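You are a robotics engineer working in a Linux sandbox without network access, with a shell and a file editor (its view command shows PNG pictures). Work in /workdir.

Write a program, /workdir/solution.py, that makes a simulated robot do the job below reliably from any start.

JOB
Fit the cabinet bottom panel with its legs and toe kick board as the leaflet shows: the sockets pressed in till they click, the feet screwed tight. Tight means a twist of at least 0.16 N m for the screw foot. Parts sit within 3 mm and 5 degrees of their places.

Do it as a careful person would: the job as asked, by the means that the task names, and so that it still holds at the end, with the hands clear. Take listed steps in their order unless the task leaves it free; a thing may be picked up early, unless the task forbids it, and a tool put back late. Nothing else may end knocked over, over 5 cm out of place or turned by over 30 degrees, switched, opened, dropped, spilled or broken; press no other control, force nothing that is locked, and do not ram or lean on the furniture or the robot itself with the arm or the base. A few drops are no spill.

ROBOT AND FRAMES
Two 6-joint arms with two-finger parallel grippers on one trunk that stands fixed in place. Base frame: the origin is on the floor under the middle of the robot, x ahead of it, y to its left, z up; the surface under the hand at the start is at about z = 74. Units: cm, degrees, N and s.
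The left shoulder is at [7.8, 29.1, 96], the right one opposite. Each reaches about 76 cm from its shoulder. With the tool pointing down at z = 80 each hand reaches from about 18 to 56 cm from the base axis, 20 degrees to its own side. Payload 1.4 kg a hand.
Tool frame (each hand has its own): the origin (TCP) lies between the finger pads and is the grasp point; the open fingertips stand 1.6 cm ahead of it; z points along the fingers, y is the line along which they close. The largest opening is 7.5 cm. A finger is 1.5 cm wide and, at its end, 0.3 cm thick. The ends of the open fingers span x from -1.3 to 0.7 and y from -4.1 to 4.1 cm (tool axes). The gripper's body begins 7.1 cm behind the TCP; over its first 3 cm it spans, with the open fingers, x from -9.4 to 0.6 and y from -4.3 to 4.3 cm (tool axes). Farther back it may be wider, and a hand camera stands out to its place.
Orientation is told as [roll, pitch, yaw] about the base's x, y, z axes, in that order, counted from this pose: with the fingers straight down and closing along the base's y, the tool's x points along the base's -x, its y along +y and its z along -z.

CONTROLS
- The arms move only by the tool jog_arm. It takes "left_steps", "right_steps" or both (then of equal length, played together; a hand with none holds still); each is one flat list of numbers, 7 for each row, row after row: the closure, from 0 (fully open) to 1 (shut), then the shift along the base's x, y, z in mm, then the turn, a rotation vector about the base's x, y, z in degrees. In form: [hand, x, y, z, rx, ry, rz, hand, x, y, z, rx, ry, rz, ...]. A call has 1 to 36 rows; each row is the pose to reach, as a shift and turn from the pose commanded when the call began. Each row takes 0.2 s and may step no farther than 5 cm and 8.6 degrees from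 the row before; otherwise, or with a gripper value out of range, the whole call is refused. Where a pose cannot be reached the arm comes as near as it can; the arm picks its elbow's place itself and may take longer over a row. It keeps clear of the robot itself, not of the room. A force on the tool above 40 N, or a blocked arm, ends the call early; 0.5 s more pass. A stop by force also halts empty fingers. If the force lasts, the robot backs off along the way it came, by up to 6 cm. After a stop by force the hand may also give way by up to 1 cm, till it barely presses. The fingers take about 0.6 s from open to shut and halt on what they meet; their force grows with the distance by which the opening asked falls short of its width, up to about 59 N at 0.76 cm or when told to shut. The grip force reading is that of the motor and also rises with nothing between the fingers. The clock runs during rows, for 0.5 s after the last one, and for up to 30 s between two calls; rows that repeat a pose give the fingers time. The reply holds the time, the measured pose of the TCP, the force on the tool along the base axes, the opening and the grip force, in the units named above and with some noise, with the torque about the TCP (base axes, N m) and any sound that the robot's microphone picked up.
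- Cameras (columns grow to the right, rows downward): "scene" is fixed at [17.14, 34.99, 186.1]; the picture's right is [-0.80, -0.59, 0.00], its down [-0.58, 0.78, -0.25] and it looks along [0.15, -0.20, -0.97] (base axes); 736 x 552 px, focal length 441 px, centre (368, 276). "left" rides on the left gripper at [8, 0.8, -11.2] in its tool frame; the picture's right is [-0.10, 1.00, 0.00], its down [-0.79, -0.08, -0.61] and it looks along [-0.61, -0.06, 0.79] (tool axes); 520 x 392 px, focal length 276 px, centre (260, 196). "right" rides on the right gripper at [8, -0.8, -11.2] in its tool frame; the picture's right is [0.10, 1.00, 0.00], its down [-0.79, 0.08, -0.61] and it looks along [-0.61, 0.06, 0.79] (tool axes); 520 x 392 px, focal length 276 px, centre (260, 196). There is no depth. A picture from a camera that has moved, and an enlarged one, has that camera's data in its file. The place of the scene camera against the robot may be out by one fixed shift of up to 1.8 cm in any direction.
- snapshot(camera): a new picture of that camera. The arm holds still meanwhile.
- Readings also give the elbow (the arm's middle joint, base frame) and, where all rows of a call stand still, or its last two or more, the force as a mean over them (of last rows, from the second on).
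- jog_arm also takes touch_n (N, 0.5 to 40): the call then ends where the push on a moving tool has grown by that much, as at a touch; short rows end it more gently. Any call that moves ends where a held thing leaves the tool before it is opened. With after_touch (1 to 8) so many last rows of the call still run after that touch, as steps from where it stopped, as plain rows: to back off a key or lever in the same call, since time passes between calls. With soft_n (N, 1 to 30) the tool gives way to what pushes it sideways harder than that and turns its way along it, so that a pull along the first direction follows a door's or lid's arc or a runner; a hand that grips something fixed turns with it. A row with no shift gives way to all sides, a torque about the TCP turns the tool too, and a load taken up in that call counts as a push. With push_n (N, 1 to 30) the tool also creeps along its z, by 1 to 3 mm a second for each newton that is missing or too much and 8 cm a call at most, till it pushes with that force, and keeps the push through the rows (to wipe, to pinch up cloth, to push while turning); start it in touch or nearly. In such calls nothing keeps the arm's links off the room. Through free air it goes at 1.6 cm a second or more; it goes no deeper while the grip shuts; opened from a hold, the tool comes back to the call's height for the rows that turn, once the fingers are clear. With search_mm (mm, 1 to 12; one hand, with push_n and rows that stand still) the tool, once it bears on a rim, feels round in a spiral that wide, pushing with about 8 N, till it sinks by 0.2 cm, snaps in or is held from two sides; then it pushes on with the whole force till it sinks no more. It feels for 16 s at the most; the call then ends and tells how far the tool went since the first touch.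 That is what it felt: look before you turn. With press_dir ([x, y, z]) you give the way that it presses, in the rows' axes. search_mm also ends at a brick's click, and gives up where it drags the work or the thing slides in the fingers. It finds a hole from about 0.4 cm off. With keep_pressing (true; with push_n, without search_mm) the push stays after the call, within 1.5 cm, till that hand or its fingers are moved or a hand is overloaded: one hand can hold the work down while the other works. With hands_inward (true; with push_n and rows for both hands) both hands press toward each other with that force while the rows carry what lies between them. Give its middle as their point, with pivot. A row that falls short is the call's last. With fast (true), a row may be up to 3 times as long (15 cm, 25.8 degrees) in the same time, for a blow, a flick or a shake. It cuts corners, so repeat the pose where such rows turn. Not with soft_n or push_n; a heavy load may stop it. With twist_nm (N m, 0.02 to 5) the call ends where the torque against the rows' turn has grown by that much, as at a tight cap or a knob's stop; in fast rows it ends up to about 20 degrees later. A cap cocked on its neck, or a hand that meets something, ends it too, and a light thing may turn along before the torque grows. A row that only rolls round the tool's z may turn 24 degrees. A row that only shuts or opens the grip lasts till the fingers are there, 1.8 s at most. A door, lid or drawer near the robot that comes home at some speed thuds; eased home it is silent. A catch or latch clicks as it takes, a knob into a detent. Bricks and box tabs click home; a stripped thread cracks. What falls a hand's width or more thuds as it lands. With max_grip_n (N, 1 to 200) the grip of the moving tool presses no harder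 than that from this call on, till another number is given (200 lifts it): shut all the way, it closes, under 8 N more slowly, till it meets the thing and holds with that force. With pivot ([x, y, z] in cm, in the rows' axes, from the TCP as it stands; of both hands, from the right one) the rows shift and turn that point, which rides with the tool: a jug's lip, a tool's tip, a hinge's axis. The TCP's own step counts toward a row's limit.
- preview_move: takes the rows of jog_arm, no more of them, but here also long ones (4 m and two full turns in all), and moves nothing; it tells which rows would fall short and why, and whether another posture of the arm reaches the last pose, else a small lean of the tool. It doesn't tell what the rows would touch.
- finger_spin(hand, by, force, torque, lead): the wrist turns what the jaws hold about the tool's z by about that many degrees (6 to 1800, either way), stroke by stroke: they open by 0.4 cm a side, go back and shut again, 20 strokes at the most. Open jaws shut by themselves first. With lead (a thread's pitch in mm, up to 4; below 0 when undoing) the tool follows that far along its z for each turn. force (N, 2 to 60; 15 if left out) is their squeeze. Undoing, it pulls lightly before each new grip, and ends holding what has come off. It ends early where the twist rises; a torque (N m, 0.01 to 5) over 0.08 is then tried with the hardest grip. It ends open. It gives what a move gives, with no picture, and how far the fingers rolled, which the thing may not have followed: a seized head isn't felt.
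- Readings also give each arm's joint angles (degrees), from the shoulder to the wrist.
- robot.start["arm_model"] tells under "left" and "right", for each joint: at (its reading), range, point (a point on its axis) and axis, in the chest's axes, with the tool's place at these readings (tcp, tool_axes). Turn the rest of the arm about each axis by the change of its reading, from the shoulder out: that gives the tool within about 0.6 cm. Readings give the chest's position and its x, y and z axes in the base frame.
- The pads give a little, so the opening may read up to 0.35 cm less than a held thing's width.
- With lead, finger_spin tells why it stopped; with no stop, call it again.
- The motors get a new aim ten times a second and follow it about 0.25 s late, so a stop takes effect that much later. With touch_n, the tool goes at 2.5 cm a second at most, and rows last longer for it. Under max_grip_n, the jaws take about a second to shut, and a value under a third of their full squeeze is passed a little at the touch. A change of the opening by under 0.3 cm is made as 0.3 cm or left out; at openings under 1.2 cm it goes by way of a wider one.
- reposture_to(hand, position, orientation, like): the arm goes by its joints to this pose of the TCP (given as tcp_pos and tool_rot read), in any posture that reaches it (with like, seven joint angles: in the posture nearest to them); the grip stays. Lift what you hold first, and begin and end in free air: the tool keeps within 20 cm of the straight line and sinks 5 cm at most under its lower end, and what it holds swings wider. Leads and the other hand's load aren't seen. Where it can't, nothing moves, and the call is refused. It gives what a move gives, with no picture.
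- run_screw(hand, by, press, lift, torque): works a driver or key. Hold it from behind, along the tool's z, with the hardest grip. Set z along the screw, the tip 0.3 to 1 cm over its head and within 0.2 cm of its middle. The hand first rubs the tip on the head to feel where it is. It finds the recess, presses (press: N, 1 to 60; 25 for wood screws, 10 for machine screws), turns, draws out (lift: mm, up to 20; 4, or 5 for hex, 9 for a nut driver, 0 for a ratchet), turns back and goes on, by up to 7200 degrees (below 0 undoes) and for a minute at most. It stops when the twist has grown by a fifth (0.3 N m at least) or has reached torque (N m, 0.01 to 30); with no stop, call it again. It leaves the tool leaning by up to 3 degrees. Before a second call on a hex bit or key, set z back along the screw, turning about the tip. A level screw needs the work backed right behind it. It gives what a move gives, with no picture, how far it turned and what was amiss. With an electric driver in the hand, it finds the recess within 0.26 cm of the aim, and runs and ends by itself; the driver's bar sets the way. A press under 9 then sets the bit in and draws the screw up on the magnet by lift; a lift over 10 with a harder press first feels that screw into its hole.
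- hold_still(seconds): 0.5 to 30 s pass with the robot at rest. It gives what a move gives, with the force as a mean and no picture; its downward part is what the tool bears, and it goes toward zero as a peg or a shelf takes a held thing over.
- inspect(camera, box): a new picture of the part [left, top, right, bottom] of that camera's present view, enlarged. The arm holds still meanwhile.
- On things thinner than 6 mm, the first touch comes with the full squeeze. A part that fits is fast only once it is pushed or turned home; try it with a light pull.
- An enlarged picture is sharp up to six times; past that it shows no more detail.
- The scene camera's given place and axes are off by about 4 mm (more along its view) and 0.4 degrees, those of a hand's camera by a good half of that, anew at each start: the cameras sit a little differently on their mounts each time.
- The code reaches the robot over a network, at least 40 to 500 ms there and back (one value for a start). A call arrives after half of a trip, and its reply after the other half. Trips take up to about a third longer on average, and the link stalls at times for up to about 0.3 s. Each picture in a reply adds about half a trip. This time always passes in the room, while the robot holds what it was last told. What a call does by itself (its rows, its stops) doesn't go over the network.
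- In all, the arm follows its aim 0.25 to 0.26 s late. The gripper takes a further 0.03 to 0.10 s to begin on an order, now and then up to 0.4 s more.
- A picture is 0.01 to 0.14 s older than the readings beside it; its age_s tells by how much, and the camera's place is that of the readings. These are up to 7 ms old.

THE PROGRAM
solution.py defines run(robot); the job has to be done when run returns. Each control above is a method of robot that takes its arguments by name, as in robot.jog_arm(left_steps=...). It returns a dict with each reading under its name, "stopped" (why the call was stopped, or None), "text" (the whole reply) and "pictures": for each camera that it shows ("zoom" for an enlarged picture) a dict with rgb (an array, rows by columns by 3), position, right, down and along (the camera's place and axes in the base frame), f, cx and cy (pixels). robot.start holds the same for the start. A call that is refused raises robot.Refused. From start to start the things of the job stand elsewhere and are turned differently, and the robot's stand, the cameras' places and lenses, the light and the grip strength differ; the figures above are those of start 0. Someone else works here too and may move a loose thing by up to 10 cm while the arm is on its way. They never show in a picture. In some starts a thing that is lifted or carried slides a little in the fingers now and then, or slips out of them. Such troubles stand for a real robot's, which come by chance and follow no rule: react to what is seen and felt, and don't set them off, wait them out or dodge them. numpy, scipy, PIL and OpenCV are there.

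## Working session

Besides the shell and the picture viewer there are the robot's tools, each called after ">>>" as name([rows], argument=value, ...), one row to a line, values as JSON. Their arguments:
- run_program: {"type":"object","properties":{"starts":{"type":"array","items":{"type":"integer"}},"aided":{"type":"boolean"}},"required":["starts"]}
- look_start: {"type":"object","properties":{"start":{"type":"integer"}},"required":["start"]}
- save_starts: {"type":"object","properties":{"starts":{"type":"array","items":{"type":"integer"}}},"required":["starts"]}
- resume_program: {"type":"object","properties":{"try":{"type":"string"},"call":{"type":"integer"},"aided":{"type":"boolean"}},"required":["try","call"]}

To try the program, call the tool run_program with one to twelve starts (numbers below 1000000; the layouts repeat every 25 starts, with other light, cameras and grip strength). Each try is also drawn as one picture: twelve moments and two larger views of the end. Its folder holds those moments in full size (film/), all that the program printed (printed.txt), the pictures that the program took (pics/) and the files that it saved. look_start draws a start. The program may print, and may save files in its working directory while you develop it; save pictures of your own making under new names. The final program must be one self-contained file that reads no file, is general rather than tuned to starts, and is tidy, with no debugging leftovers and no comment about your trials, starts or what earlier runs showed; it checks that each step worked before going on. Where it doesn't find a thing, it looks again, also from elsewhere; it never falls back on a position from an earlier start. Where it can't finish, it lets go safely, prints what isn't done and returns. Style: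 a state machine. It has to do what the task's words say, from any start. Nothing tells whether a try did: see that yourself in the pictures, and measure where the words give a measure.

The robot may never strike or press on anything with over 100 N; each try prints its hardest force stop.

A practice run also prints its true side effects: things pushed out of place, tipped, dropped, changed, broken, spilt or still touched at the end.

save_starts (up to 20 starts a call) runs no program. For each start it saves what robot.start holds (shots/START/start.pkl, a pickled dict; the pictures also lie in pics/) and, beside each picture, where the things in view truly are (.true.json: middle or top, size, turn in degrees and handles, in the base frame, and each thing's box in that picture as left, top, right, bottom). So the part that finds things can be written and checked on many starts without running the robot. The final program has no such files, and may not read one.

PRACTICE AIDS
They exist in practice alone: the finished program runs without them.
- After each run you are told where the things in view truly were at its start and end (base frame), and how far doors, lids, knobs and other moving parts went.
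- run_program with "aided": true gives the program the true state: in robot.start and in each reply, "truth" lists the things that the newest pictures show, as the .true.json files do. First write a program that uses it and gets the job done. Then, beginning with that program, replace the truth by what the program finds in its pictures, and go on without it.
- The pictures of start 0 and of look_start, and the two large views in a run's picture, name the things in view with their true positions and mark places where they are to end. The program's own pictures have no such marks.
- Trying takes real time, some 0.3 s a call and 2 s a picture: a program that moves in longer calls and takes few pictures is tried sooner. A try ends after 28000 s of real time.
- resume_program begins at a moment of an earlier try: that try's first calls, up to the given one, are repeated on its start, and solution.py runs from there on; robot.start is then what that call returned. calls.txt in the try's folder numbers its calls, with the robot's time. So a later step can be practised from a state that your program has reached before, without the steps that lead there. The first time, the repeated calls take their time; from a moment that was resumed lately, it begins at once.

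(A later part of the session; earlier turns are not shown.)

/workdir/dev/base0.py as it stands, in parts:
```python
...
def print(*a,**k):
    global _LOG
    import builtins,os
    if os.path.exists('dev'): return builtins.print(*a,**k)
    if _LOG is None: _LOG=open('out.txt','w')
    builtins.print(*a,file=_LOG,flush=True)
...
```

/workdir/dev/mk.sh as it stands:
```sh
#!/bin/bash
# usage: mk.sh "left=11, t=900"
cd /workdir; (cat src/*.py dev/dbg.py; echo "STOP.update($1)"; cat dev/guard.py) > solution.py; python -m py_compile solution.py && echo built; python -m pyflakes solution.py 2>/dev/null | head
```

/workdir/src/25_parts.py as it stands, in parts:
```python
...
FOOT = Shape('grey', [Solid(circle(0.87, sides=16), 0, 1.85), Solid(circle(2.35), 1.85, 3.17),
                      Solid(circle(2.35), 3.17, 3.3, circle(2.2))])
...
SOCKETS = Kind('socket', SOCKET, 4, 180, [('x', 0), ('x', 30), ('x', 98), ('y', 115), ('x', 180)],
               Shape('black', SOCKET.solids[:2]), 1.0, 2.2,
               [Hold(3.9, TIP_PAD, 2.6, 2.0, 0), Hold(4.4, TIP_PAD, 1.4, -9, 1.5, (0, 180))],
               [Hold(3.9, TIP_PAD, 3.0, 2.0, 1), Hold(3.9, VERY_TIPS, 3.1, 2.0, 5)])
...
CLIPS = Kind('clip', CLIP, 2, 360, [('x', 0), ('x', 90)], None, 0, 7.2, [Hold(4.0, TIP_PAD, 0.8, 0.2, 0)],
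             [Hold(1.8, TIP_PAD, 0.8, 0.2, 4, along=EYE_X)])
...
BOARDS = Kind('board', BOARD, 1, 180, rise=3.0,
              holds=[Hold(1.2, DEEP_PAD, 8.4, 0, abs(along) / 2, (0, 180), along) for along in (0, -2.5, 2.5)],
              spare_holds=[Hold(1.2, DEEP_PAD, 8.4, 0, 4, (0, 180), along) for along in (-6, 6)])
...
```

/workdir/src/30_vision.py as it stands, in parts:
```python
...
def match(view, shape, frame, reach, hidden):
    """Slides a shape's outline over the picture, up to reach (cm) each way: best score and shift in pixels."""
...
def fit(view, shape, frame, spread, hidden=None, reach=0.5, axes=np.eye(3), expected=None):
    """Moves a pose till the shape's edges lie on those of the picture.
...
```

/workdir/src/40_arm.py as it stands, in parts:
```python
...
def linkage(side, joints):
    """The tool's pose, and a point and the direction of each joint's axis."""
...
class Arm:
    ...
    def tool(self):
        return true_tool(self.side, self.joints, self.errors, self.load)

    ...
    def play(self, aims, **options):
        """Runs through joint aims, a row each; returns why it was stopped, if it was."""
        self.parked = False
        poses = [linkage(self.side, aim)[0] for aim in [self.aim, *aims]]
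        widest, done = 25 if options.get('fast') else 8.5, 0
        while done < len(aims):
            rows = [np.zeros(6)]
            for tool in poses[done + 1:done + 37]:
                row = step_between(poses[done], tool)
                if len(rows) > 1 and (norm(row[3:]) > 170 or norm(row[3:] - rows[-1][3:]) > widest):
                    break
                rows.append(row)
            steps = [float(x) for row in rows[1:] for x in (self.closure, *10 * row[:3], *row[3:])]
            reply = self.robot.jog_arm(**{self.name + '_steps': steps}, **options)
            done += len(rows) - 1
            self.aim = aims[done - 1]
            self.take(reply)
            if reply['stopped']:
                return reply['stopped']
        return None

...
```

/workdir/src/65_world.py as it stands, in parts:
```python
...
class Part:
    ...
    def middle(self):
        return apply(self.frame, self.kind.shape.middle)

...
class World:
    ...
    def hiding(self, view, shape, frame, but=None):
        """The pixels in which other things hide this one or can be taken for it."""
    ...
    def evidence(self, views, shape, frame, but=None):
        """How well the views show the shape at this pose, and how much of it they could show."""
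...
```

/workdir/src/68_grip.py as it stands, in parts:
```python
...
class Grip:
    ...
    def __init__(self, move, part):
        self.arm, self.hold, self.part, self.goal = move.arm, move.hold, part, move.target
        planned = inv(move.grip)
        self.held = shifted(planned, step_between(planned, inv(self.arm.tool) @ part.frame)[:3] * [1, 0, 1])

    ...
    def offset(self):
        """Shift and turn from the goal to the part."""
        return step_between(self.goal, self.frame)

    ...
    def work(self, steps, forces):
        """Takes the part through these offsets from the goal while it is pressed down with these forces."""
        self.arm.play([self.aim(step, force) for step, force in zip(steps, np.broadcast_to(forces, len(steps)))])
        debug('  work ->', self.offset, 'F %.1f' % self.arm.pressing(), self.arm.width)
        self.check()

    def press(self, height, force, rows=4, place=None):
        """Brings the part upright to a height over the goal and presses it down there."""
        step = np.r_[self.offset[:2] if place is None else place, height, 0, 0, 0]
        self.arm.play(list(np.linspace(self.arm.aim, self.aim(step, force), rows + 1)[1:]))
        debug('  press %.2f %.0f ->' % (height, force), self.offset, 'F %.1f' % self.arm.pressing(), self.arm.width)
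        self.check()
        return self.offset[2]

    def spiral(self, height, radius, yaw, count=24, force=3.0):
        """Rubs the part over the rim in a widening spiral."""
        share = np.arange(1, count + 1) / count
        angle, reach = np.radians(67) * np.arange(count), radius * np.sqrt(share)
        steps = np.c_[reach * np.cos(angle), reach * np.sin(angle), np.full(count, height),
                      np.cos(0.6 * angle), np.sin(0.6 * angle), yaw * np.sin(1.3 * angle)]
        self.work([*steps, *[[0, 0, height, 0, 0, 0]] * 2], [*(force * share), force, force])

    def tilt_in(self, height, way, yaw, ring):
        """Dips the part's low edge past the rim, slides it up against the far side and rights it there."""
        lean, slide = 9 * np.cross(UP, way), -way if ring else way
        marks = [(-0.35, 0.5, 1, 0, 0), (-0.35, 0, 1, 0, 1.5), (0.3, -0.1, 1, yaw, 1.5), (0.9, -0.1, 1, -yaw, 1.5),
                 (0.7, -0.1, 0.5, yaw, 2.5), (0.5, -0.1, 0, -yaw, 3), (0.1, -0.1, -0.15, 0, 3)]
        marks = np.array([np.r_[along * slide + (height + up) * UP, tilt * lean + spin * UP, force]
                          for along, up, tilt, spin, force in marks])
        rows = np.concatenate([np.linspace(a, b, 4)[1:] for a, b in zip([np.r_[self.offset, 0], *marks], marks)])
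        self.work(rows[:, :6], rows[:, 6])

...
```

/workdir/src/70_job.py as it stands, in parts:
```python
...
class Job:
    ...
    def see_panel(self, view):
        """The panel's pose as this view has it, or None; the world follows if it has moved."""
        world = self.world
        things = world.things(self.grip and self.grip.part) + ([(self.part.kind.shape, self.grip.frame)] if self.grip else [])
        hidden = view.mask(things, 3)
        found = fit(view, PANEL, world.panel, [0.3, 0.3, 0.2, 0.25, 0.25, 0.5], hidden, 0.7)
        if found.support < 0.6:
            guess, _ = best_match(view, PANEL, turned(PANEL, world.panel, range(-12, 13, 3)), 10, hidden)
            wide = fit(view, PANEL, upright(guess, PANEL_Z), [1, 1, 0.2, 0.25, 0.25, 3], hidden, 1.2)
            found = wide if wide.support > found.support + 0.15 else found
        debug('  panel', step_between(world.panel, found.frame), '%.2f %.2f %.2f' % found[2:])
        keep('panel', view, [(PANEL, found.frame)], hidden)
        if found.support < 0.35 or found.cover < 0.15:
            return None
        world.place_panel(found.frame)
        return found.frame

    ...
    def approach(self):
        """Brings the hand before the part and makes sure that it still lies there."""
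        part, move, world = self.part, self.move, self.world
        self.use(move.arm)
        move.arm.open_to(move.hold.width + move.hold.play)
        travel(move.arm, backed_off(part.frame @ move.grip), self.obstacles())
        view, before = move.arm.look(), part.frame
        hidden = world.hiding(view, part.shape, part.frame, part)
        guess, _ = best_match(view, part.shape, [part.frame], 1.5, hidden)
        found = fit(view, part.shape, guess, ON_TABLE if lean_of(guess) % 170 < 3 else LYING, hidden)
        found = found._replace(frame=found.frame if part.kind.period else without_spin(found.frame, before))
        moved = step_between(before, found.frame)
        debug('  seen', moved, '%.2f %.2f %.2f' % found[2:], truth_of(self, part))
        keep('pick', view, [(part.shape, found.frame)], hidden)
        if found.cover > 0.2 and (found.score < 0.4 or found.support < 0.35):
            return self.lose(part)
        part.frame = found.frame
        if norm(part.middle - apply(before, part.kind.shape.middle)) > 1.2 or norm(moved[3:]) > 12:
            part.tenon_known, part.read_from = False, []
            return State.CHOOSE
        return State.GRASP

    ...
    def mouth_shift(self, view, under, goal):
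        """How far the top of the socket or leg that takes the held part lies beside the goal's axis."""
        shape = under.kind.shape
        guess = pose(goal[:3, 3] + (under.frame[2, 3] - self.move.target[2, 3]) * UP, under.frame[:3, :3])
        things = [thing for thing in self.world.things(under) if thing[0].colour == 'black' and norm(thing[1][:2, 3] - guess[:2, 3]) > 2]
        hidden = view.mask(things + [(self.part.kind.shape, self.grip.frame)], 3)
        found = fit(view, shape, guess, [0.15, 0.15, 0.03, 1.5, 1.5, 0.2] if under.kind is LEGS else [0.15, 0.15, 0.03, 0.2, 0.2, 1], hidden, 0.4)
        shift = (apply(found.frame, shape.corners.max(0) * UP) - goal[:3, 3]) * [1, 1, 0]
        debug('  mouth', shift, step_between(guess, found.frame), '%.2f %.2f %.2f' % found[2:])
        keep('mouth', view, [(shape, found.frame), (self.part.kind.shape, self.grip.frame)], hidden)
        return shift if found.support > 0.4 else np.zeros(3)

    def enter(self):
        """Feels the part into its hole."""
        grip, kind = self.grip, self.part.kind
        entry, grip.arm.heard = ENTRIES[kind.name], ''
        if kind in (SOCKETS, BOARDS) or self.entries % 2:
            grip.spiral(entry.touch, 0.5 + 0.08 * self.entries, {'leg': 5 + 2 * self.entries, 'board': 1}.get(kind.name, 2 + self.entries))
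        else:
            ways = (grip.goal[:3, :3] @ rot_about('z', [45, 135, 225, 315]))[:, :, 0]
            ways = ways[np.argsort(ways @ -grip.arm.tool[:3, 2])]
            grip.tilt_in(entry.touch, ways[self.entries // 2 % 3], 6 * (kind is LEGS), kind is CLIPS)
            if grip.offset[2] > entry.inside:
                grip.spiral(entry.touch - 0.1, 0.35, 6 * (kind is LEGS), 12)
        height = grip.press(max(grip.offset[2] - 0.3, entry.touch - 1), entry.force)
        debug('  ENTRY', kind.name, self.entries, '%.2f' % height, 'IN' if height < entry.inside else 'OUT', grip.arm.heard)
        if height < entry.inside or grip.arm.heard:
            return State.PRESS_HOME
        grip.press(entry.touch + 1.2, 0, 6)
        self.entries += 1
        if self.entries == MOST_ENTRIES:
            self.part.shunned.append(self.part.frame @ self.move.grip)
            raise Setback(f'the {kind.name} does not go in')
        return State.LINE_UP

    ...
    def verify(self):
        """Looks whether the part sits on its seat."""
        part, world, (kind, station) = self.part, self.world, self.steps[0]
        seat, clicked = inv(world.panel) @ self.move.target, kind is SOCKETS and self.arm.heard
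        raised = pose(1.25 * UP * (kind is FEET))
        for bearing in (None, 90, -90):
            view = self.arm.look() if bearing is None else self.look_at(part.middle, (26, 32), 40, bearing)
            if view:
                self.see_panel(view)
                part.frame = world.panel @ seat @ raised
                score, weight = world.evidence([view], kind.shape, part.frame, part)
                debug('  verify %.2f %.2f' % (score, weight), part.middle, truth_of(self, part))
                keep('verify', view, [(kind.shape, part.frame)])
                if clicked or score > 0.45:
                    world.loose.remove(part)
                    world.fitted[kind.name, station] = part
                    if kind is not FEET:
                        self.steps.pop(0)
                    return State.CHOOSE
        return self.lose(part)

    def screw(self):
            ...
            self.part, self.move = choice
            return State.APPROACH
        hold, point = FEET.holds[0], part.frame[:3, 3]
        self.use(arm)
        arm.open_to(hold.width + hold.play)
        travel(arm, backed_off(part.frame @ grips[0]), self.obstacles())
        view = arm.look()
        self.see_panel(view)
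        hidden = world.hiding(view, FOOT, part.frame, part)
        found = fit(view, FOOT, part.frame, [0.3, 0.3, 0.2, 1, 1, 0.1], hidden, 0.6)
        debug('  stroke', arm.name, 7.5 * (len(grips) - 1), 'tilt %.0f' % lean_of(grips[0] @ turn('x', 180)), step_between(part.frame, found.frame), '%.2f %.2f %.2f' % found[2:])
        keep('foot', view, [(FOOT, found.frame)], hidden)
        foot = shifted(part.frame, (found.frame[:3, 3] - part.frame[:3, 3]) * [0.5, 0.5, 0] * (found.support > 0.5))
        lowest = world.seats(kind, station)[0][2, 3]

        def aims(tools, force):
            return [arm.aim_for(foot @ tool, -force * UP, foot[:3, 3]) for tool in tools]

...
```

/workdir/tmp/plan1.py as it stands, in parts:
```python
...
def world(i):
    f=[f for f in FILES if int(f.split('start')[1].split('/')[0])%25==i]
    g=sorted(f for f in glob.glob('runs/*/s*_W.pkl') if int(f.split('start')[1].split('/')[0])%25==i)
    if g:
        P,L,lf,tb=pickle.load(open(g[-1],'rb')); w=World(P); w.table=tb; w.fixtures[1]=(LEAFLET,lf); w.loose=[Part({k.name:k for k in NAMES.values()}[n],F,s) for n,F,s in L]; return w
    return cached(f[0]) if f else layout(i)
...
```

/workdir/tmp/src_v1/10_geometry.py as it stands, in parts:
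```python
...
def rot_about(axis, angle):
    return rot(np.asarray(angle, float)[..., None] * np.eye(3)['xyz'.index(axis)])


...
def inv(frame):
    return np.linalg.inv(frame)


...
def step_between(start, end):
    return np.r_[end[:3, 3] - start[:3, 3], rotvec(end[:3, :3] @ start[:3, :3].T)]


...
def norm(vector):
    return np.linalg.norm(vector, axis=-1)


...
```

```bash
cd /workdir; grep -v "cand\|\] cal " runs/021_start1/out.txt | cut -c1-230
```

```text
[0 0] == FIND_PANEL ('socket', 0)
[4 4] == CALIBRATE ('socket', 0)
[16 24] errors [ 0.58 -1.21  0.27  2.64  2.38  0.31  0.07  0.09  0.07  0.5   0.33  0.6   0.36  0.11 -0.36 -0.09 -0.17 -0.08  0.01 -0.02  0.02 -0.06  0.15  0.06] [ 0.04  0.1  -0.02 -0.04 -0.08  0.08] [[-0.2  -1.32 -0.54  0.81 -0.21
 [-0.16  0.13 -0.43  0.21 -0.15 -0.23]
 [ 1.69  0.97  0.47 -0.79  0.53  1.59]
 [ 0.05 -0.66 -0.05 -0.28 -0.27 -0.4 ]
 [-0.13  1.26 -0.01 -0.99  0.23  1.  ]
 [-0.97 -0.62  0.25  0.83  0.36 -0.69]]
[30 50] errors [-0.71 -0.18 -0.08 -1.81 -2.38 -1.77  0.07  0.08  0.05  0.53  0.58  0.6  -0.49 -0.16 -0.35 -0.4  -0.83 -0.11  0.    0.03  0.01  0.22  0.12 -0.1 ] [ 0.2   0.09  0.12 -0.   -0.05 -0.1 ] [[-1.58  1.16 -0.62  0.61 -0.3 
 [ 1.96 -1.14  0.68 -0.28  0.09  0.58]
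 [ 0.54 -0.69 -0.24  0.69  0.42 -1.02]
 [-0.17  2.04  0.5  -0.42  1.06  0.5 ]
 [ 0.06 -2.11 -0.33  0.41  0.32 -1.  ]
 [-0.77  0.7   0.05  0.33 -0.09 -0.06]]
[30 50] == SURVEY ('socket', 0)
[49 80] facing [np.float64(0.030127836707127948), np.float64(3.7469406575839277)]
[49 80]   W board [ 46.72 -38.39  79.  ] yaw -15 lean 1 False
[49 80]   W leg holder [ 44.53 -20.79  74.86] yaw 0 lean 1 False
[49 80]   W socket holder [48.46 30.84 74.89] yaw -1 lean 0 False
[49 80]   W clip [54.95 45.2  74.71] yaw 96 lean 0 False
[49 80]   W clip [35.27 26.47 74.72] yaw 39 lean 0 False
[49 80]   W foot [ 40.03 -24.7   75.66] yaw 5 lean 0 True
[49 80]   W foot [27.68 -3.78 75.54] yaw 3 lean 0 False
[49 80]   W foot [ 40.24 -16.77  75.72] yaw -5 lean 0 True
[49 80]   W foot [27.57  3.65 75.63] yaw 13 lean 0 False
[49 80]   W socket [41.92 44.4  75.65] yaw 85 lean 1 False
[49 80]   W socket [63.62 37.69 75.54] yaw 55 lean 0 False
[49 80]   W socket [31.28 35.04 75.7 ] yaw 155 lean 0 False
[49 80]   W socket [52.42 26.45 76.42] yaw 89 lean 0 True
[49 80]   W leg [63.38 -1.07 77.63] yaw 3 lean 0 False
[49 80]   W leg [ 65.69 -11.13  77.79] yaw -22 lean 0 False
[49 80]   W leg [ 27.42 -18.89  77.74] yaw 0 lean 0 False
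[49 80]   W leg [ 67.55 -25.9   77.79] yaw -6 lean 0 False
[49 80]   missing {}
[49 80] == CHOOSE ('socket', 0)
[49 80]   move socket [52.42 26.45 76.42] lean 0 True left (3.9, (-0.15, 0.9), 2.6, 2.0) tilt 15 cost 0.2 True [50.83 16.06 74.8 ]
[49 80] == APPROACH ('socket', 0)
[51 108]   seen [ 0.15 -0.08  0.    0.07 -0.03  0.4 ] 0.97 1.00 0.95 TRUE [53.6, 26.0, 76.6] yaw -91.0 tilt 0
[51 108] == GRASP ('socket', 0)
[53 112]   grasp [ 0.04 -0.07  0.21 -0.24 -0.43 -0.31] 3.82 [ 0.08 -0.1   0.12  0.22 -0.09  0.15]
[55 113]   inhand [ 0.07 -0.    0.13  0.89 -0.22 -0.48] tight 0.88 0.71 0.81 loose 0.88
[55 113] == CARRY ('socket', 0)
[56 116] == LINE_UP ('socket', 0)
[57 116]   inhand [-0.02 -0.03  0.05 -0.07 -0.   -0.04] tight 0.91 0.70 0.84 loose 0.91
[57 116]   panel [ 0.05 -0.02 -0.06 -0.01  0.08  0.02] 1.00 0.27 0.65
[57 116]   off [-0.14  0.04  0.6  -0.09  0.21  0.  ] TRUE [51.8, 15.6, 78.8] yaw -90.0 tilt 1 panel [44.9, 5.0] -90.0
[59 117]   inhand [-0.02  0.05 -0.08  0.05  0.21  0.29] tight 0.88 0.71 0.82 loose 0.87
[59 117]   panel [ 0.    0.01 -0.09  0.    0.04  0.01] 1.00 0.27 0.61
[59 117]   off [-0.11  0.04 -0.13 -0.01  0.32  0.21] TRUE [51.8, 15.6, 78.0] yaw -90.0 tilt 1 panel [44.9, 5.0] -90.0
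[59 117] == ENTER ('socket', 0)
[60 124]   work -> [ 0.01 -0.12  0.71 -0.46  0.09  0.13] F 1.5 3.82
[61 125]   press 0.41 11 -> [ 0.23 -0.14  0.56 -0.42 -0.51  0.19] F 11.0 3.82
[61 125]   ENTRY socket 0 0.56 IN 
[61 125] == PRESS_HOME ('socket', 0)
[62 127]   press 0.56 18 -> [ 0.3  -0.11  0.46 -0.13 -0.02  0.25] F 16.6 3.82
[63 128]    reply jog_arm {'heard': 'snap'}
[63 128]   press 0.46 24 -> [ 0.34 -0.24  0.17  0.19 -0.23  0.14] F 22.3 3.82
[64 130]   press 0.17 0 -> [ 0.02 -0.04 -0.04  0.42  0.67  0.26] F 0.0 3.82
[66 133] == VERIFY ('socket', 0)
[67 133]   panel [-0.01  0.06 -0.06 -0.04  0.08  0.15] 1.00 0.30 0.70
[67 133]   verify 0.00 0.00 [50.84 16.12 76.65] TRUE [51.9, 15.5, 76.6] yaw -90.0 tilt 0 panel [44.9, 5.0] -90.0
[67 133] == CHOOSE ('socket', 1)
[67 133]   move socket [41.92 44.4  75.65] lean 1 False left (3.9, (-0.15, 0.9), 2.6, 2.0) tilt 22 cost 0.5 True [50.95 -4.88 74.8 ]
[67 133] == APPROACH ('socket', 1)
[69 137]   seen [ 0.14 -0.17  0.11 -0.31  0.02 -0.05] 0.95 1.00 0.85 TRUE [43.1, 43.7, 75.8] yaw -96.0 tilt 0
[69 137] == GRASP ('socket', 1)
[71 141]   grasp [ 0.14  0.06  0.06  0.06 -0.44  0.08] 3.82 [ 0.11 -0.04  0.07  0.01 -0.38  0.04]
[73 142]   inhand [-0.01 -0.04  0.01 -0.03  0.34 -0.23] tight 0.96 0.71 0.94 loose 0.96
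[73 142] == CARRY ('socket', 1)
[74 148] == LINE_UP ('socket', 1)
[75 148]   inhand [-0.   -0.16  0.   -0.44 -0.28 -0.03] tight 0.83 0.69 0.77 loose 0.83
[75 148]   panel [-0.08 -0.18 -0.04  0.08  0.07  0.14] 1.00 0.13 0.52
[75 148]   off [-0.47  0.18 -0.23  0.37  0.72 -0.27] TRUE [51.5, -5.0, 78.0] yaw -90.0 tilt 1 panel [44.9, 5.0] -90.0
[77 149]   inhand [ 0.02  0.09  0.05 -0.3   0.06  0.1 ] tight 0.80 0.70 0.78 loose 0.82
[77 149]   panel [ 0.01 -0.1  -0.06  0.04  0.13  0.19] 0.98 0.12 0.51
[77 149]   off [ 0.03  0.06  0.1  -0.45  0.12  0.07] TRUE [51.9, -5.2, 78.4] yaw -90.0 tilt 0 panel [44.9, 5.0] -90.0
[77 149] == ENTER ('socket', 1)
[78 156]   work -> [-0.15  0.02  0.86 -0.22  0.47 -0.27] F 2.6 3.82
[79 157]   press 0.56 11 -> [ 0.05 -0.19  1.1  -0.89 -0.23 -0.12] F 11.5 3.82
[79 157]   ENTRY socket 0 1.10 OUT 
[80 159]   press 2.10 0 -> [-0.03  0.1   1.68  0.48  0.5   0.32] F -0.7 3.82
[80 159] == LINE_UP ('socket', 1)
[81 159]   inhand [-0.06 -0.09  0.06  0.12  0.01 -0.22] tight 0.77 0.72 0.79 loose 0.77
[81 159]   panel [-0.03 -0.28 -0.04  0.05  0.12  0.05] 1.00 0.13 0.51
[81 159]   off [-0.09  0.02  0.24  0.6   0.51  0.1 ] TRUE [51.8, -5.1, 78.5] yaw -90.0 tilt 1 panel [44.9, 5.0] -90.0
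[83 161]   inhand [ 0.08  0.1  -0.06  0.12 -0.04  0.25] tight 0.71 0.70 0.73 loose 0.73
[83 161]   panel [ 0.03 -0.19 -0.03  0.04  0.1   0.19] 1.00 0.11 0.52
[83 161]   off [-0.04  0.2  -0.53  0.52  0.55  0.37] TRUE [51.8, -5.0, 77.7] yaw -90.0 tilt 1 panel [44.9, 5.0] -90.0
[85 163]   inhand [ 0.02  0.    0.   -0.11 -0.05  0.07] tight 0.68 0.69 0.72 loose 0.67
[85 163]   panel [-0.05 -0.28 -0.04  0.07  0.07  0.04] 1.00 0.11 0.52
[85 163]   off [-0.15  0.12 -0.55  0.56  0.53 -0.02] TRUE [51.8, -5.0, 77.7] yaw -90.0 tilt 1 panel [44.9, 5.0] -90.0
[86 164] == ENTER ('socket', 1)
[87 170]   work -> [-0.2   0.02  0.88 -0.09  0.38 -0.27] F 2.9 3.82
[88 172]   press 0.58 11 -> [ 0.01 -0.21  1.08 -0.59 -0.03  0.05] F 9.6 3.82
[88 172]   ENTRY socket 1 1.08 OUT 
[89 174]   press 2.10 0 -> [-0.24  0.1   1.76  0.43  0.51  0.14] F -0.0 3.82
[89 174] == LINE_UP ('socket', 1)
[90 174]   inhand [-0.   -0.04  0.09 -0.25 -0.11 -0.34] tight 0.87 0.71 0.83 loose 0.87
[90 174]   panel [-0.09 -0.24 -0.03  0.08  0.11  0.06] 1.00 0.13 0.51
[90 174]   off [-0.24  0.06  0.35  0.18  0.41 -0.2 ] TRUE [51.7, -5.1, 78.6] yaw -90.0 tilt 1 panel [44.9, 5.0] -90.0
[92 175]   inhand [ 0.01  0.04 -0.07  0.28  0.05  0.36] tight 0.72 0.69 0.73 loose 0.75
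[92 175]   panel [-0.02 -0.18 -0.05  0.08  0.09  0.15] 1.00 0.12 0.52
[92 175]   off [-0.24  0.2  -0.43  0.5   0.6   0.52] TRUE [51.6, -5.0, 77.8] yaw -90.0 tilt 1 panel [44.9, 5.0] -90.0
[94 177]   inhand [-0.   -0.04  0.07  0.05 -0.12 -0.02] tight 0.81 0.71 0.76 loose 0.81
[94 177]   panel [-0.03 -0.25 -0.01  0.04  0.05  0.07] 1.00 0.11 0.52
[94 177]   off [-0.1   0.01 -0.2   0.34  0.18 -0.06] TRUE [51.8, -5.1, 78.0] yaw -90.0 tilt 1 panel [44.9, 5.0] -90.0
[94 177] == ENTER ('socket', 1)
[95 184]   work -> [-0.28  0.05  0.97 -0.06  0.68 -0.12] F 2.7 3.82
[96 185]   press 0.67 11 -> [-0.15 -0.25  1.18 -0.51 -0.06 -0.19] F 9.6 3.82
[96 185]   ENTRY socket 2 1.18 OUT 
[97 187]   press 2.10 0 -> [-0.29 -0.04  1.66  0.34  0.41  0.17] F 0.0 3.82
[97 187] == LINE_UP ('socket', 1)
[98 187]   inhand [-0.03  0.05 -0.11 -0.09  0.15 -0.17] tight 0.74 0.70 0.76 loose 0.71
[98 187]   panel [-0.09 -0.28  0.01  0.08  0.05  0.06] 1.00 0.12 0.51
[98 187]   off [-0.33  0.    0.05  0.24  0.56 -0.01] TRUE [51.6, -5.1, 78.3] yaw -90.0 tilt 1 panel [44.9, 5.0] -90.0
[100 189]   inhand [-0.01 -0.01  0.01  0.03  0.06  0.1 ] tight 0.74 0.70 0.76 loose 0.74
[100 189]   panel [ 0.04 -0.17  0.    0.09  0.05  0.18] 1.00 0.11 0.50
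[100 189]   off [0.03 0.07 0.02 0.17 0.14 0.1 ] TRUE [51.8, -5.2, 78.2] yaw -90.0 tilt 0 panel [44.9, 5.0] -90.0
[100 189] == ENTER ('socket', 1)
[101 195]   work -> [-0.25 -0.05  0.85 -0.13  0.63 -0.43] F 2.1 3.82
[102 197]   press 0.55 11 -> [-0.17 -0.31  1.08 -0.73 -0.16 -0.13] F 11.4 3.82
[102 197]   ENTRY socket 3 1.08 OUT 
[103 199]   press 2.10 0 -> [-0.26 -0.2   1.55  0.13  0.32  0.13] F -0.1 3.82
[103 199] == LINE_UP ('socket', 1)
[104 199]   inhand [-0.09  0.06 -0.12  0.12 -0.01 -0.02] tight 0.69 0.72 0.75 loose 0.69
[104 199]   panel [-0.07 -0.26  0.01  0.03  0.05 -0.01] 1.00 0.12 0.51
[104 199]   off [-0.34 -0.14 -0.07  0.25  0.31  0.1 ] TRUE [51.6, -5.3, 78.1] yaw -90.0 tilt 1 panel [44.8, 5.0] -90.0
[106 201]   inhand [ 0.11 -0.06  0.14 -0.12 -0.17 -0.09] tight 0.78 0.70 0.77 loose 0.76
[106 201]   panel [ 0.03 -0.12 -0.02  0.01  0.1   0.16] 0.98 0.13 0.50
[106 201]   off [ 0.13 -0.16  0.21 -0.05 -0.27 -0.  ] TRUE [51.9, -5.4, 78.4] yaw -90.0 tilt 0 panel [44.8, 5.0] -90.0
[106 201] == ENTER ('socket', 1)
[107 207]   work -> [-0.35  0.03  0.88 -0.11  0.83 -0.16] F 2.6 3.82
[108 209]   press 0.58 11 -> [-0.18 -0.22  1.12 -0.67 -0.42 -0.2 ] F 11.6 3.82
[108 209]   ENTRY socket 4 1.12 OUT 
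[109 211]   press 2.10 0 -> [-0.05 -0.24  2.3  -0.3  -0.16  0.18] F -0.0 3.82
[109 211] == LINE_UP ('socket', 1)
[110 211]   inhand [-0.01 -0.01  0.01  0.02  0.02 -0.23] tight 0.91 0.71 0.88 loose 0.91
[110 211]   panel [-0.08 -0.22 -0.05  0.02  0.17  0.04] 0.98 0.15 0.50
[110 211]   off [-0.06 -0.26  0.81 -0.27 -0.14 -0.05] TRUE [51.8, -5.4, 79.1] yaw -90.0 tilt 0 panel [44.8, 5.0] -90.0
[112 213]   inhand [ 0.    0.03 -0.03 -0.06  0.02  0.4 ] tight 0.75 0.70 0.77 loose 0.75
[112 213]   panel [ 0.02 -0.12 -0.03  0.05  0.1   0.14] 1.00 0.12 0.51
[112 213]   off [-0.11  0.06 -0.18  0.15  0.24  0.38] TRUE [51.7, -5.2, 78.1] yaw -90.0 tilt 0 panel [44.8, 5.0] -90.0
[112 213] == ENTER ('socket', 1)
[113 215] SETBACK row 1 steps farther than a row can; nothing moved
[113 215] == RECOVER ('socket', 1)
[115 218] == CARRY ('socket', 1)
[116 222] == SET_DOWN ('socket', 1)
[117 222]   inhand [ 0.   -0.06  0.01  0.05 -0.05 -0.57] tight 0.96 0.69 0.94 loose 0.96
[119 226]   press -0.10 2 -> [-0.26 -0.07  0.03  0.13  0.5  -0.13] F 2.4 3.82
[120 228]   press 0.03 0 -> [-0.25 -0.16  0.05  0.04  0.16 -0.19] F -0.0 3.82
[123 231]   put 0.86 [42.06 44.24 75.77] TRUE [42.8, 43.7, 75.8] yaw -95.0 tilt 0
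[123 231] == CHOOSE ('socket', 1)
[123 231]   move socket [42.06 44.24 75.77] lean 0 False left (3.9, (-0.15, 0.9), 2.6, 2.0) tilt 22 cost 0.5 True [50.95 -4.88 74.8 ]
[123 231] == APPROACH ('socket', 1)
[125 232]   seen [-0.33 -0.08 -0.02 -0.07  0.02  0.21] 0.87 1.00 0.89 TRUE [42.8, 43.7, 75.8] yaw -95.0 tilt 0
[125 232] == GRASP ('socket', 1)
[127 236]   grasp [ 0.04 -0.02  0.04  0.19 -0.22 -0.02] 3.82 [-0.01 -0.03  0.04  0.15 -0.01 -0.01]
[129 238]   inhand [ 0.09 -0.17  0.02 -0.13 -0.39 -0.33] tight 0.96 0.68 0.94 loose 0.97
[129 238] == CARRY ('socket', 1)
[130 243] resync left True [ 0.04 -1.67  0.59 -0.6   0.25  0.04]
[131 244] == LINE_UP ('socket', 1)
[132 244]   inhand [ 0.02 -0.03  0.07 -0.67 -0.18  0.04] tight 0.74 0.69 0.74 loose 0.74
[132 244]   panel [-0.1  -0.21 -0.    0.1   0.05  0.04] 1.00 0.14 0.52
[132 244]   off [-0.39  0.23 -0.2  -0.18  0.69  0.03] TRUE [51.6, -4.9, 78.0] yaw -90.0 tilt 1 panel [44.8, 5.0] -90.0
[134 246]   inhand [ 0.01 -0.03  0.03 -0.24  0.03 -0.09] tight 0.72 0.69 0.77 loose 0.74
[134 246]   panel [-0.07 -0.28 -0.03  0.07  0.09 -0.03] 0.98 0.13 0.51
[134 246]   off [-0.06 -0.08  0.09 -0.41  0.2  -0.12] TRUE [51.9, -5.2, 78.3] yaw -90.0 tilt 0 panel [44.8, 5.0] -90.0
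[134 246] == ENTER ('socket', 1)
[135 252]   work -> [-0.18 -0.03  1.03 -0.27  0.28 -0.02] F 3.7 3.82
[136 254]   press 0.73 11 -> [-0.03 -0.18  1.11 -0.68  0.01  0.  ] F 10.6 3.82
[136 254]   ENTRY socket 0 1.11 OUT 
[137 256]   press 2.10 0 -> [-0.15 -0.01  1.61  0.38  0.44  0.13] F -0.6 3.82
[137 256] == LINE_UP ('socket', 1)
[138 256]   inhand [-0.01  0.06 -0.06  0.19 -0.04  0.12] tight 0.88 0.69 0.80 loose 0.85
[138 256]   panel [-0.06 -0.32  0.    0.04  0.09 -0.08] 1.00 0.12 0.52
[138 256]   off [-0.16  0.05  0.04  0.56  0.4   0.26] TRUE [51.8, -5.0, 78.2] yaw -90.0 tilt 1 panel [44.8, 5.0] -90.0
[140 257]   inhand [ 0.   -0.02  0.05 -0.    0.01  0.05] tight 0.83 0.71 0.77 loose 0.82
[140 257]   panel [-0.06 -0.19 -0.02  0.07  0.05  0.1 ] 1.00 0.12 0.53
[140 257]   off [-0.22  0.26 -0.38  0.73  0.6   0.1 ] TRUE [51.7, -5.0, 77.9] yaw -90.0 tilt 1 panel [44.8, 5.0] -90.0
[142 259]   inhand [ 0.    0.01 -0.01  0.   -0.03  0.02] tight 0.82 0.71 0.76 loose 0.81
[142 259]   panel [-0.03 -0.21 -0.03  0.08  0.09 -0.01] 1.00 0.12 0.52
[142 259]   off [-0.22  0.26 -0.37  0.73  0.56  0.12] TRUE [51.7, -5.0, 77.9] yaw -90.0 tilt 1 panel [44.8, 5.0] -90.0
[143 260] == ENTER ('socket', 1)
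[144 266]   work -> [-0.25  0.07  0.89 -0.11  0.61  0.06] F 3.0 3.82
[145 268]   press 0.59 11 -> [-0.04 -0.12  1.1  -0.71 -0.28 -0.01] F 11.2 3.82
[145 268]   ENTRY socket 1 1.10 OUT 
[146 270]   press 2.10 0 -> [-0.34  0.14  1.79  0.44  0.65  0.11] F -0.0 3.82
[146 270] == LINE_UP ('socket', 1)
[147 270]   inhand [-0.02 -0.06  0.04 -0.15 -0.03 -0.22] tight 0.77 0.71 0.80 loose 0.77
[147 270]   panel [-0.08 -0.26 -0.02  0.06  0.1  -0.06] 0.98 0.15 0.52
[147 270]   off [-0.37  0.08  0.33  0.29  0.62 -0.11] TRUE [51.6, -5.0, 78.6] yaw -90.0 tilt 1 panel [44.8, 5.0] -90.0
[149 271]   inhand [-0.01  0.01 -0.05  0.16  0.04  0.21] tight 0.71 0.69 0.72 loose 0.71
[149 271]   panel [ 0.01 -0.18 -0.06  0.06  0.05  0.12] 1.00 0.12 0.51
[149 271]   off [-0.04  0.18 -0.25  0.41  0.24  0.21] TRUE [51.8, -5.1, 78.0] yaw -90.0 tilt 1 panel [44.8, 5.0] -90.0
[149 271] == ENTER ('socket', 1)
[150 278]   work -> [-0.34  0.05  0.91 -0.13  0.61 -0.26] F 3.7 3.82
[151 280]   press 0.61 11 -> [-0.19 -0.21  1.15 -0.63 -0.19 -0.12] F 10.7 3.82
[151 280]   ENTRY socket 2 1.15 OUT 
[152 281]   press 2.10 0 -> [-0.18 -0.19  2.1  -0.13  0.07  0.1 ] F -0.0 3.82
[152 281] == LINE_UP ('socket', 1)
[153 281]   inhand [-0.09  0.17 -0.2   0.12  0.33 -0.08] tight 0.76 0.73 0.79 loose 0.77
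[153 281]   panel [-0.08 -0.3  -0.    0.    0.08 -0.03] 0.98 0.15 0.51
[153 281]   off [-0.27 -0.01  0.4  -0.01  0.4   0.03] TRUE [51.7, -5.1, 78.6] yaw -90.0 tilt 0 panel [44.8, 5.0] -90.0
[155 283]   inhand [ 0.09 -0.17  0.26 -0.3  -0.33 -0.1 ] tight 0.76 0.70 0.78 loose 0.76
[155 283]   panel [-0.03 -0.18 -0.03  0.09  0.13  0.09] 0.98 0.13 0.51
[155 283]   off [ 0.05  0.02  0.21 -0.04 -0.03  0.04] TRUE [51.9, -5.2, 78.5] yaw -90.0 tilt 0 panel [44.8, 5.0] -90.0
[155 283] == ENTER ('socket', 1)
[156 290]   work -> [-0.38  0.03  0.95 -0.14  0.93 -0.27] F 2.7 3.82
[157 291]   press 0.65 11 -> [-0.27 -0.23  1.17 -0.81 -0.06 -0.13] F 11.1 3.82
[157 291]   ENTRY socket 3 1.17 OUT 
[158 293]   press 2.10 0 -> [-0.36 -0.05  1.93  0.33  0.44  0.1 ] F -0.4 3.82
[158 293] == LINE_UP ('socket', 1)
[159 293]   inhand [ 0.04 -0.   -0.05 -0.01 -0.04 -0.03] tight 0.84 0.69 0.80 loose 0.84
[159 293]   panel [-0.04 -0.27  0.01  0.    0.09  0.03] 1.00 0.15 0.52
[159 293]   off [-0.32 -0.05  0.39  0.32  0.4   0.07] TRUE [51.6, -5.2, 78.6] yaw -90.0 tilt 1 panel [44.8, 5.0] -90.0
[161 295]   inhand [0.01 0.05 0.   0.25 0.   0.22] tight 0.80 0.69 0.76 loose 0.80
[161 295]   panel [ 0.04 -0.14 -0.01  0.03  0.08  0.13] 1.00 0.12 0.52
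[161 295]   off [-0.08  0.23 -0.18  0.55  0.28  0.32] TRUE [51.7, -5.1, 78.0] yaw -90.0 tilt 1 panel [44.8, 5.0] -90.0
[161 295] == ENTER ('socket', 1)
[162 302]   work -> [-0.41  0.05  0.92 -0.14  0.63 -0.28] F 4.2 3.82
[163 303]   press 0.62 11 -> [-0.24 -0.19  1.13 -0.51 -0.58 -0.08] F 11.8 3.82
[163 303]   ENTRY socket 4 1.13 OUT 
[164 305]   press 2.10 0 -> [-0.39  0.05  2.17  0.36  0.32  0.35] F 0.0 3.82
[164 305] == LINE_UP ('socket', 1)
[165 305]   inhand [-0.1  -0.11 -0.1  -0.03 -0.1  -0.38] tight 0.86 0.70 0.81 loose 0.86
[165 305]   panel [-0.07 -0.2  -0.03  0.    0.19 -0.03] 1.00 0.17 0.51
[165 305]   off [-0.41  0.13  0.62  0.33  0.03 -0.  ] TRUE [51.4, -5.2, 78.8] yaw -90.0 tilt 1 panel [44.8, 5.0] -90.0
[167 307]   inhand [ 0.06  0.06  0.11 -0.23  0.05  0.24] tight 0.77 0.69 0.76 loose 0.79
[167 307]   panel [ 0.08  0.08 -0.07  0.04  0.13  0.19] 0.98 0.14 0.50
[167 307]   off [-0.01  0.09  0.08 -0.17  0.27  0.17] TRUE [51.7, -5.4, 78.4] yaw -90.0 tilt 0 panel [44.8, 5.0] -90.0
[167 307] == ENTER ('socket', 1)
[168 310] SETBACK row 1 steps farther than a row can; nothing moved
[168 310] == RECOVER ('socket', 1)
[170 313] == CARRY ('socket', 1)
[171 317] == SET_DOWN ('socket', 1)
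[172 317]   inhand [ 0.07  0.05 -0.01  0.2  -0.06 -0.14] tight 0.95 0.69 0.94 loose 0.95
[174 321]   press -0.10 2 -> [-0.31 -0.05  0.07  0.03  0.36  0.17] F 3.1 3.82
[175 322]   press 0.07 0 -> [-0.36  0.    0.1   0.11  0.3   0.25] F 0.0 3.82
[178 326]   put 0.87 [41.73 44.16 75.74] TRUE [42.4, 43.7, 75.8] yaw -95.0 tilt 0
[178 326] == CHOOSE ('socket', 1)
[178 326]   move socket [41.73 44.16 75.74] lean 0 False left (3.9, (-0.15, 0.9), 2.6, 2.0) tilt 22 cost 0.5 True [50.87 -5.08 74.8 ]
[178 326] == APPROACH ('socket', 1)
[180 327]   seen [-0.37  0.1  -0.   -0.04  0.01 -0.25] 0.94 1.00 0.90 TRUE [42.4, 43.7, 75.8] yaw -95.0 tilt 0
[180 327] == GRASP ('socket', 1)
[182 331]   grasp [ 0.07 -0.02  0.2   0.13 -0.3   0.03] 3.8 [ 0.03  0.01  0.16  0.06 -0.22 -0.02]
[184 333]   inhand [ 0.02 -0.04  0.11 -0.08  0.12 -0.25] tight 0.96 0.71 0.95 loose 0.96
[184 333] == CARRY ('socket', 1)
[185 338] == LINE_UP ('socket', 1)
[186 338]   inhand [ 0.08 -0.11  0.08 -0.57 -0.46  0.42] tight 0.76 0.69 0.75 loose 0.77
[186 338]   panel [ 0.11  0.01 -0.04  0.09  0.1   0.21] 1.00 0.14 0.53
[186 338]   off [-0.34  0.12 -0.64  0.37  0.99  0.24] TRUE [51.4, -5.3, 77.6] yaw -90.0 tilt 1 panel [44.9, 5.0] -90.0
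[188 340]   inhand [-0.09 -0.   -0.08 -0.14  0.25 -0.07] tight 0.70 0.70 0.75 loose 0.70
[188 340]   panel [ 0.04  0.02 -0.05  0.05  0.09  0.18] 0.98 0.13 0.51
[188 340]   off [-0.06 -0.05 -0.03 -0.31  0.06  0.06] TRUE [51.7, -5.4, 78.2] yaw -90.0 tilt 0 panel [44.9, 5.0] -90.0
[188 340] == ENTER ('socket', 1)
[189 347]   work -> [ 0.11 -0.26  0.72 -0.8  -0.5   0.06] F 3.8 3.82
[190 348]   press 0.42 11 -> [ 0.3  -0.42  0.56 -0.61 -0.44  0.16] F 11.6 3.82
[190 348]   ENTRY socket 0 0.56 IN 
[190 348] == PRESS_HOME ('socket', 1)
[191 350]   press 0.56 18 -> [ 0.4  -0.43  0.62 -0.37 -0.19  0.11] F 18.5 3.82
[192 351]    reply jog_arm {'heard': 'snap'}
[192 351]   press 0.62 24 -> [ 0.39 -0.61  0.18 -0.25  0.36  0.06] F 20.4 3.82
[193 353]   press 0.18 0 -> [ 0.22 -0.15 -0.06  0.17  0.79  0.29] F 0.2 3.82
[195 356] == VERIFY ('socket', 1)
[196 356]   panel [0.01 0.12 0.01 0.06 0.07 0.17] 1.00 0.19 0.46
[196 356]   verify 0.00 0.00 [50.92 -4.93 76.65] TRUE [52.0, -5.5, 76.6] yaw -90.0 tilt 0 panel [44.8, 5.0] -90.0
[196 356] == CHOOSE ('socket', 2)
[196 356] cpu 47
```

```bash
cd /workdir && grep -h -B1 -A1 "builtin" runs/*/out.txt | cut -c1-330 | head -30; cat tmp/mont.py; ls runs/021_start1 | head -30
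```

```text
import sys,cv2,numpy as np
def mont(files,out,cols=2,scale=1.0,labels=None):
    ims=[cv2.imread(f) if isinstance(f,str) else f for f in files]
    ims=[cv2.resize(i,None,fx=scale,fy=scale,interpolation=cv2.INTER_AREA if scale<1 else cv2.INTER_CUBIC) for i in ims]
    h=max(i.shape[0] for i in ims);w=max(i.shape[1] for i in ims)
    rows=(len(ims)+cols-1)//cols
    M=np.zeros((rows*h,cols*w,3),np.uint8)
    for k,i in enumerate(ims):
        i=i.copy()
        l=labels[k] if labels else (files[k][-30:] if isinstance(files[k],str) else str(k))
        cv2.putText(i,l,(3,14),0,0.45,(0,255,255),1)
        M[k//cols*h:k//cols*h+i.shape[0],k%cols*w:k%cols*w+i.shape[1]]=i
    cv2.imwrite(out,M)
if __name__=='__main__':
    mont(sys.argv[4:],sys.argv[1],int(sys.argv[2]),float(sys.argv[3]))
calls.txt
film
film.png
k0049_world.jpg
k0051_pick.jpg
k0055_hand.jpg
k0057_hand.jpg
k0057_panel.jpg
k0059_hand.jpg
k0059_panel.jpg
k0067_panel.jpg
k0067_verify.jpg
k0069_pick.jpg
k0073_hand.jpg
k0075_hand.jpg
k0075_panel.jpg
k0077_hand.jpg
k0077_panel.jpg
k0081_hand.jpg
k0081_panel.jpg
k0083_hand.jpg
k0083_panel.jpg
k0085_hand.jpg
k0085_panel.jpg
k0090_hand.jpg
k0090_panel.jpg
k0092_hand.jpg
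k0092_panel.jpg
k0094_hand.jpg
k0094_panel.jpg
```

View /workdir/runs/021_start1/k0077_panel.jpg

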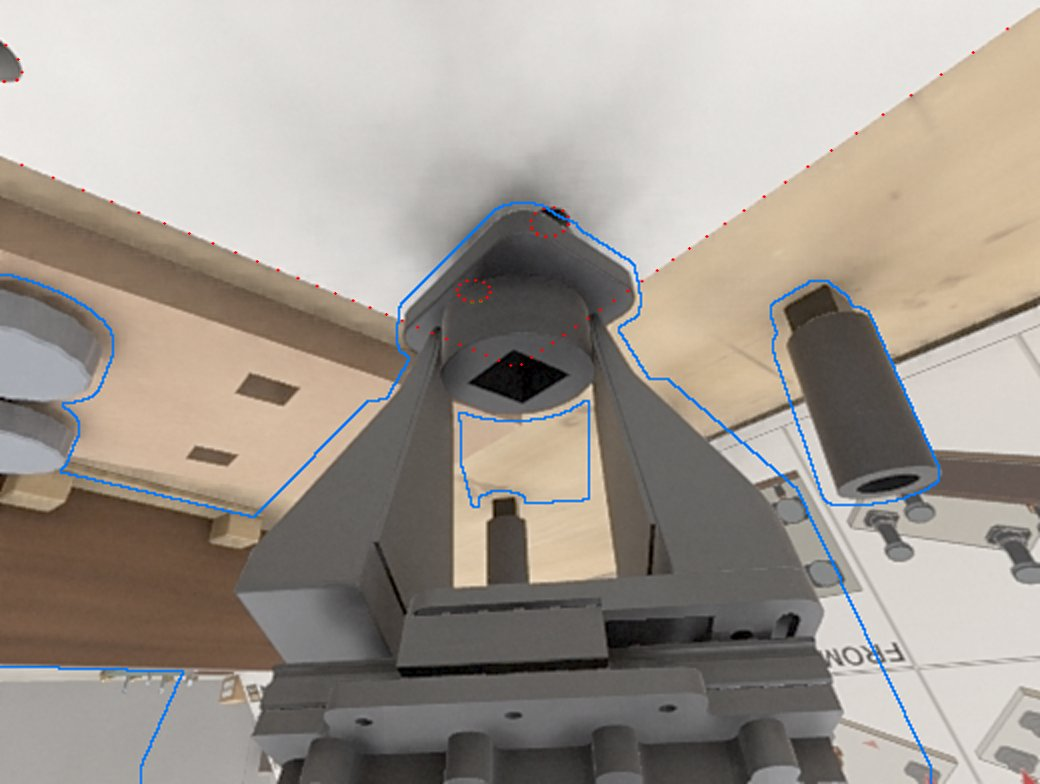

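```bash
cd /workdir && python - <<'E'
def sub(f,a,b,n=1):
    s=open(f).read(); assert s.count(a)>=1,(f,a); open(f,'w').write(s.replace(a,b) if n==0 else s.replace(a,b,n))
sub('src/70_job.py',"if found.support < 0.35 or found.cover < 0.15:","if found.support < 0.35:")
sub('src/40_arm.py','''        poses = [linkage(self.side, aim)[0] for aim in [self.aim, *aims]]
        widest, done = 25 if options.get('fast') else 8.5, 0
''','''        widest, done = 25 if options.get('fast') else 8.5, 0
        poses = [linkage(self.side, aim)[0] for aim in [self.aim, *aims]]
        steps = np.array([step_between(a, b) for a, b in zip(poses, poses[1:])])
        counts = (np.maximum(norm(steps[:, :3]) / 0.57, norm(steps[:, 3:])) / (0.96 * widest)).astype(int) + 1
        aims = np.concatenate([np.linspace(a, b, n + 1)[1:] for a, b, n in zip([self.aim, *aims], aims, counts)])
        poses = [linkage(self.side, aim)[0] for aim in [self.aim, *aims]]
''')
s=open('src/68_grip.py').read()
a=s.index("    def spiral("); b=s.index("    def tilt_in(")
s=s[:a]+'''    def spiral(self, height, radii, forces, yaw, count):
        """Rubs the part over the rim in a spiral, from the first radius and force to the second, and ends in the middle."""
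        angle = np.radians(50) * np.arange(count) + self.phase
        reach = np.linspace(*radii, count)
        steps = np.c_[reach * np.cos(angle), reach * np.sin(angle), np.full(count, height),
                      np.cos(0.6 * angle), np.sin(0.6 * angle), yaw * np.sin(0.77 * angle)]
        self.phase += 2
        self.work([steps[0], *steps, *[[0, 0, height, 0, 0, 0]] * 2], [0, *np.linspace(*forces, count), *[forces[1]] * 2])

'''+s[b:]
s=s.replace("        planned = inv(move.grip)\n","        planned, self.phase = inv(move.grip), 0\n")
open('src/68_grip.py','w').write(s)
s=open('src/70_job.py').read()
a=s.index("        if kind in (SOCKETS, BOARDS) or self.entries % 2:"); b=s.index("        height = grip.press(max(grip.offset[2] - 0.3")
s=s[:a]+'''        yaw = {'socket': 2 + self.entries / 2, 'leg': 6 + self.entries, 'board': 1}.get(kind.name, 0)
        if kind in (SOCKETS, BOARDS) and not self.entries:
            grip.spiral(entry.touch, (0.15, 0.6), (0, 3), yaw, 24)
        elif kind in (SOCKETS, BOARDS) or self.entries % 2:
            grip.spiral(entry.touch, (0.8 + 0.08 * self.entries, 0.3), (1.5, 3), yaw, 33)
        else:
            ways = (grip.goal[:3, :3] @ rot_about('z', [45, 135, 225, 315]))[:, :, 0]
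            ways = ways[np.argsort(ways @ -grip.arm.tool[:3, 2])]
            grip.tilt_in(entry.touch, ways[self.entries // 2 % 3], yaw, kind is CLIPS)
            if grip.offset[2] > entry.inside:
                grip.spiral(entry.touch - 0.1, (0.55, 0.3), (3, 3), yaw, 14)
'''+s[b:]
s=s.replace("""                part.frame = world.panel @ seat @ raised
                score, weight = world.evidence([view], kind.shape, part.frame, part)""","""                part.frame, part.sunk = world.panel @ seat @ raised, bool(kind.sunk)
                score, weight = world.evidence([view], part.shape, part.frame, part)""")
s=s.replace("        shape = under.kind.shape\n","        shape = under.shape\n")
s=s.replace("""        hidden = world.hiding(view, FOOT, part.frame, part)
        found = fit(view, FOOT, part.frame,""","""        hidden = world.hiding(view, part.shape, part.frame, part)
        found = fit(view, part.shape, part.frame,""")
open('src/70_job.py','w').write(s)
E
cat > dev/log.py <<'E'
import sys,glob,re
# compact view of runs: log.py RUNPREFIX
for f in sorted(sum([glob.glob('/workdir/runs/%s*/out.txt'%a) for a in sys.argv[1:]],[])):
    out=[]; t=0
    for l in open(f):
        m=re.match(r'\[(\d+) (\d+)\] +(.*)',l)
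        if not m:
            if 'Error' in l or 'line ' in l: out.append('\n   '+l.strip()[:160])
            continue
        n,t,x=m[1],m[2],m[3]
        if x.startswith('move'):
            w=x.split(); out.append(' | %s%s%s@%s'%(w[1][:2],'L' if ' left ' in x else 'R','' if re.search(r'cost \S+ True',x) else '>',n))
        elif x.startswith('ENTRY'): w=x.split(); out.append(' %s%s'%(w[3],'+' if w[4]=='IN' else '-'))
        elif x.startswith('SETBACK'): out.append(' [%s %s]'%(n,x[8:90]))
        elif x.startswith('== SURVEY'): out.append(' SURVEY@'+n)
        elif x.startswith('missing') and x!='missing {}': out.append(x[7:])
        elif x.startswith('gone'): out.append(' gone:'+x.split()[1])
        elif x.startswith('tenon'): out.append(' T')
        elif x.startswith('verify') and float(x.split()[1])<.6: out.append(' v'+x.split()[1])
        elif x.startswith('put') and float(x.split()[1])<.6: out.append(' put'+x.split()[1])
        elif x.startswith('stroke'): out.append(' screw'+x.split()[1][0].upper()+x.split()[2])
        elif x.startswith('tighten'): out.append(' t%.2f'%float(x.split()[2]))
        elif x.startswith('route short'): out.append(' short'+x.split()[2])
        elif x.startswith('replanned'): out.append(' replan')
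        elif x.startswith('reply') and 'snap' not in x and 'torque grew' not in x: out.append(' {%s %s}'%(n,x[6:110]))
        elif x.startswith('== DONE'): out.append(' DONE')
    print(f.split('/')[-2],'t=%s'%t,''.join(out))
E
sh dev/mk.sh "setbacks=5, t=1500"
```

```text
built
```

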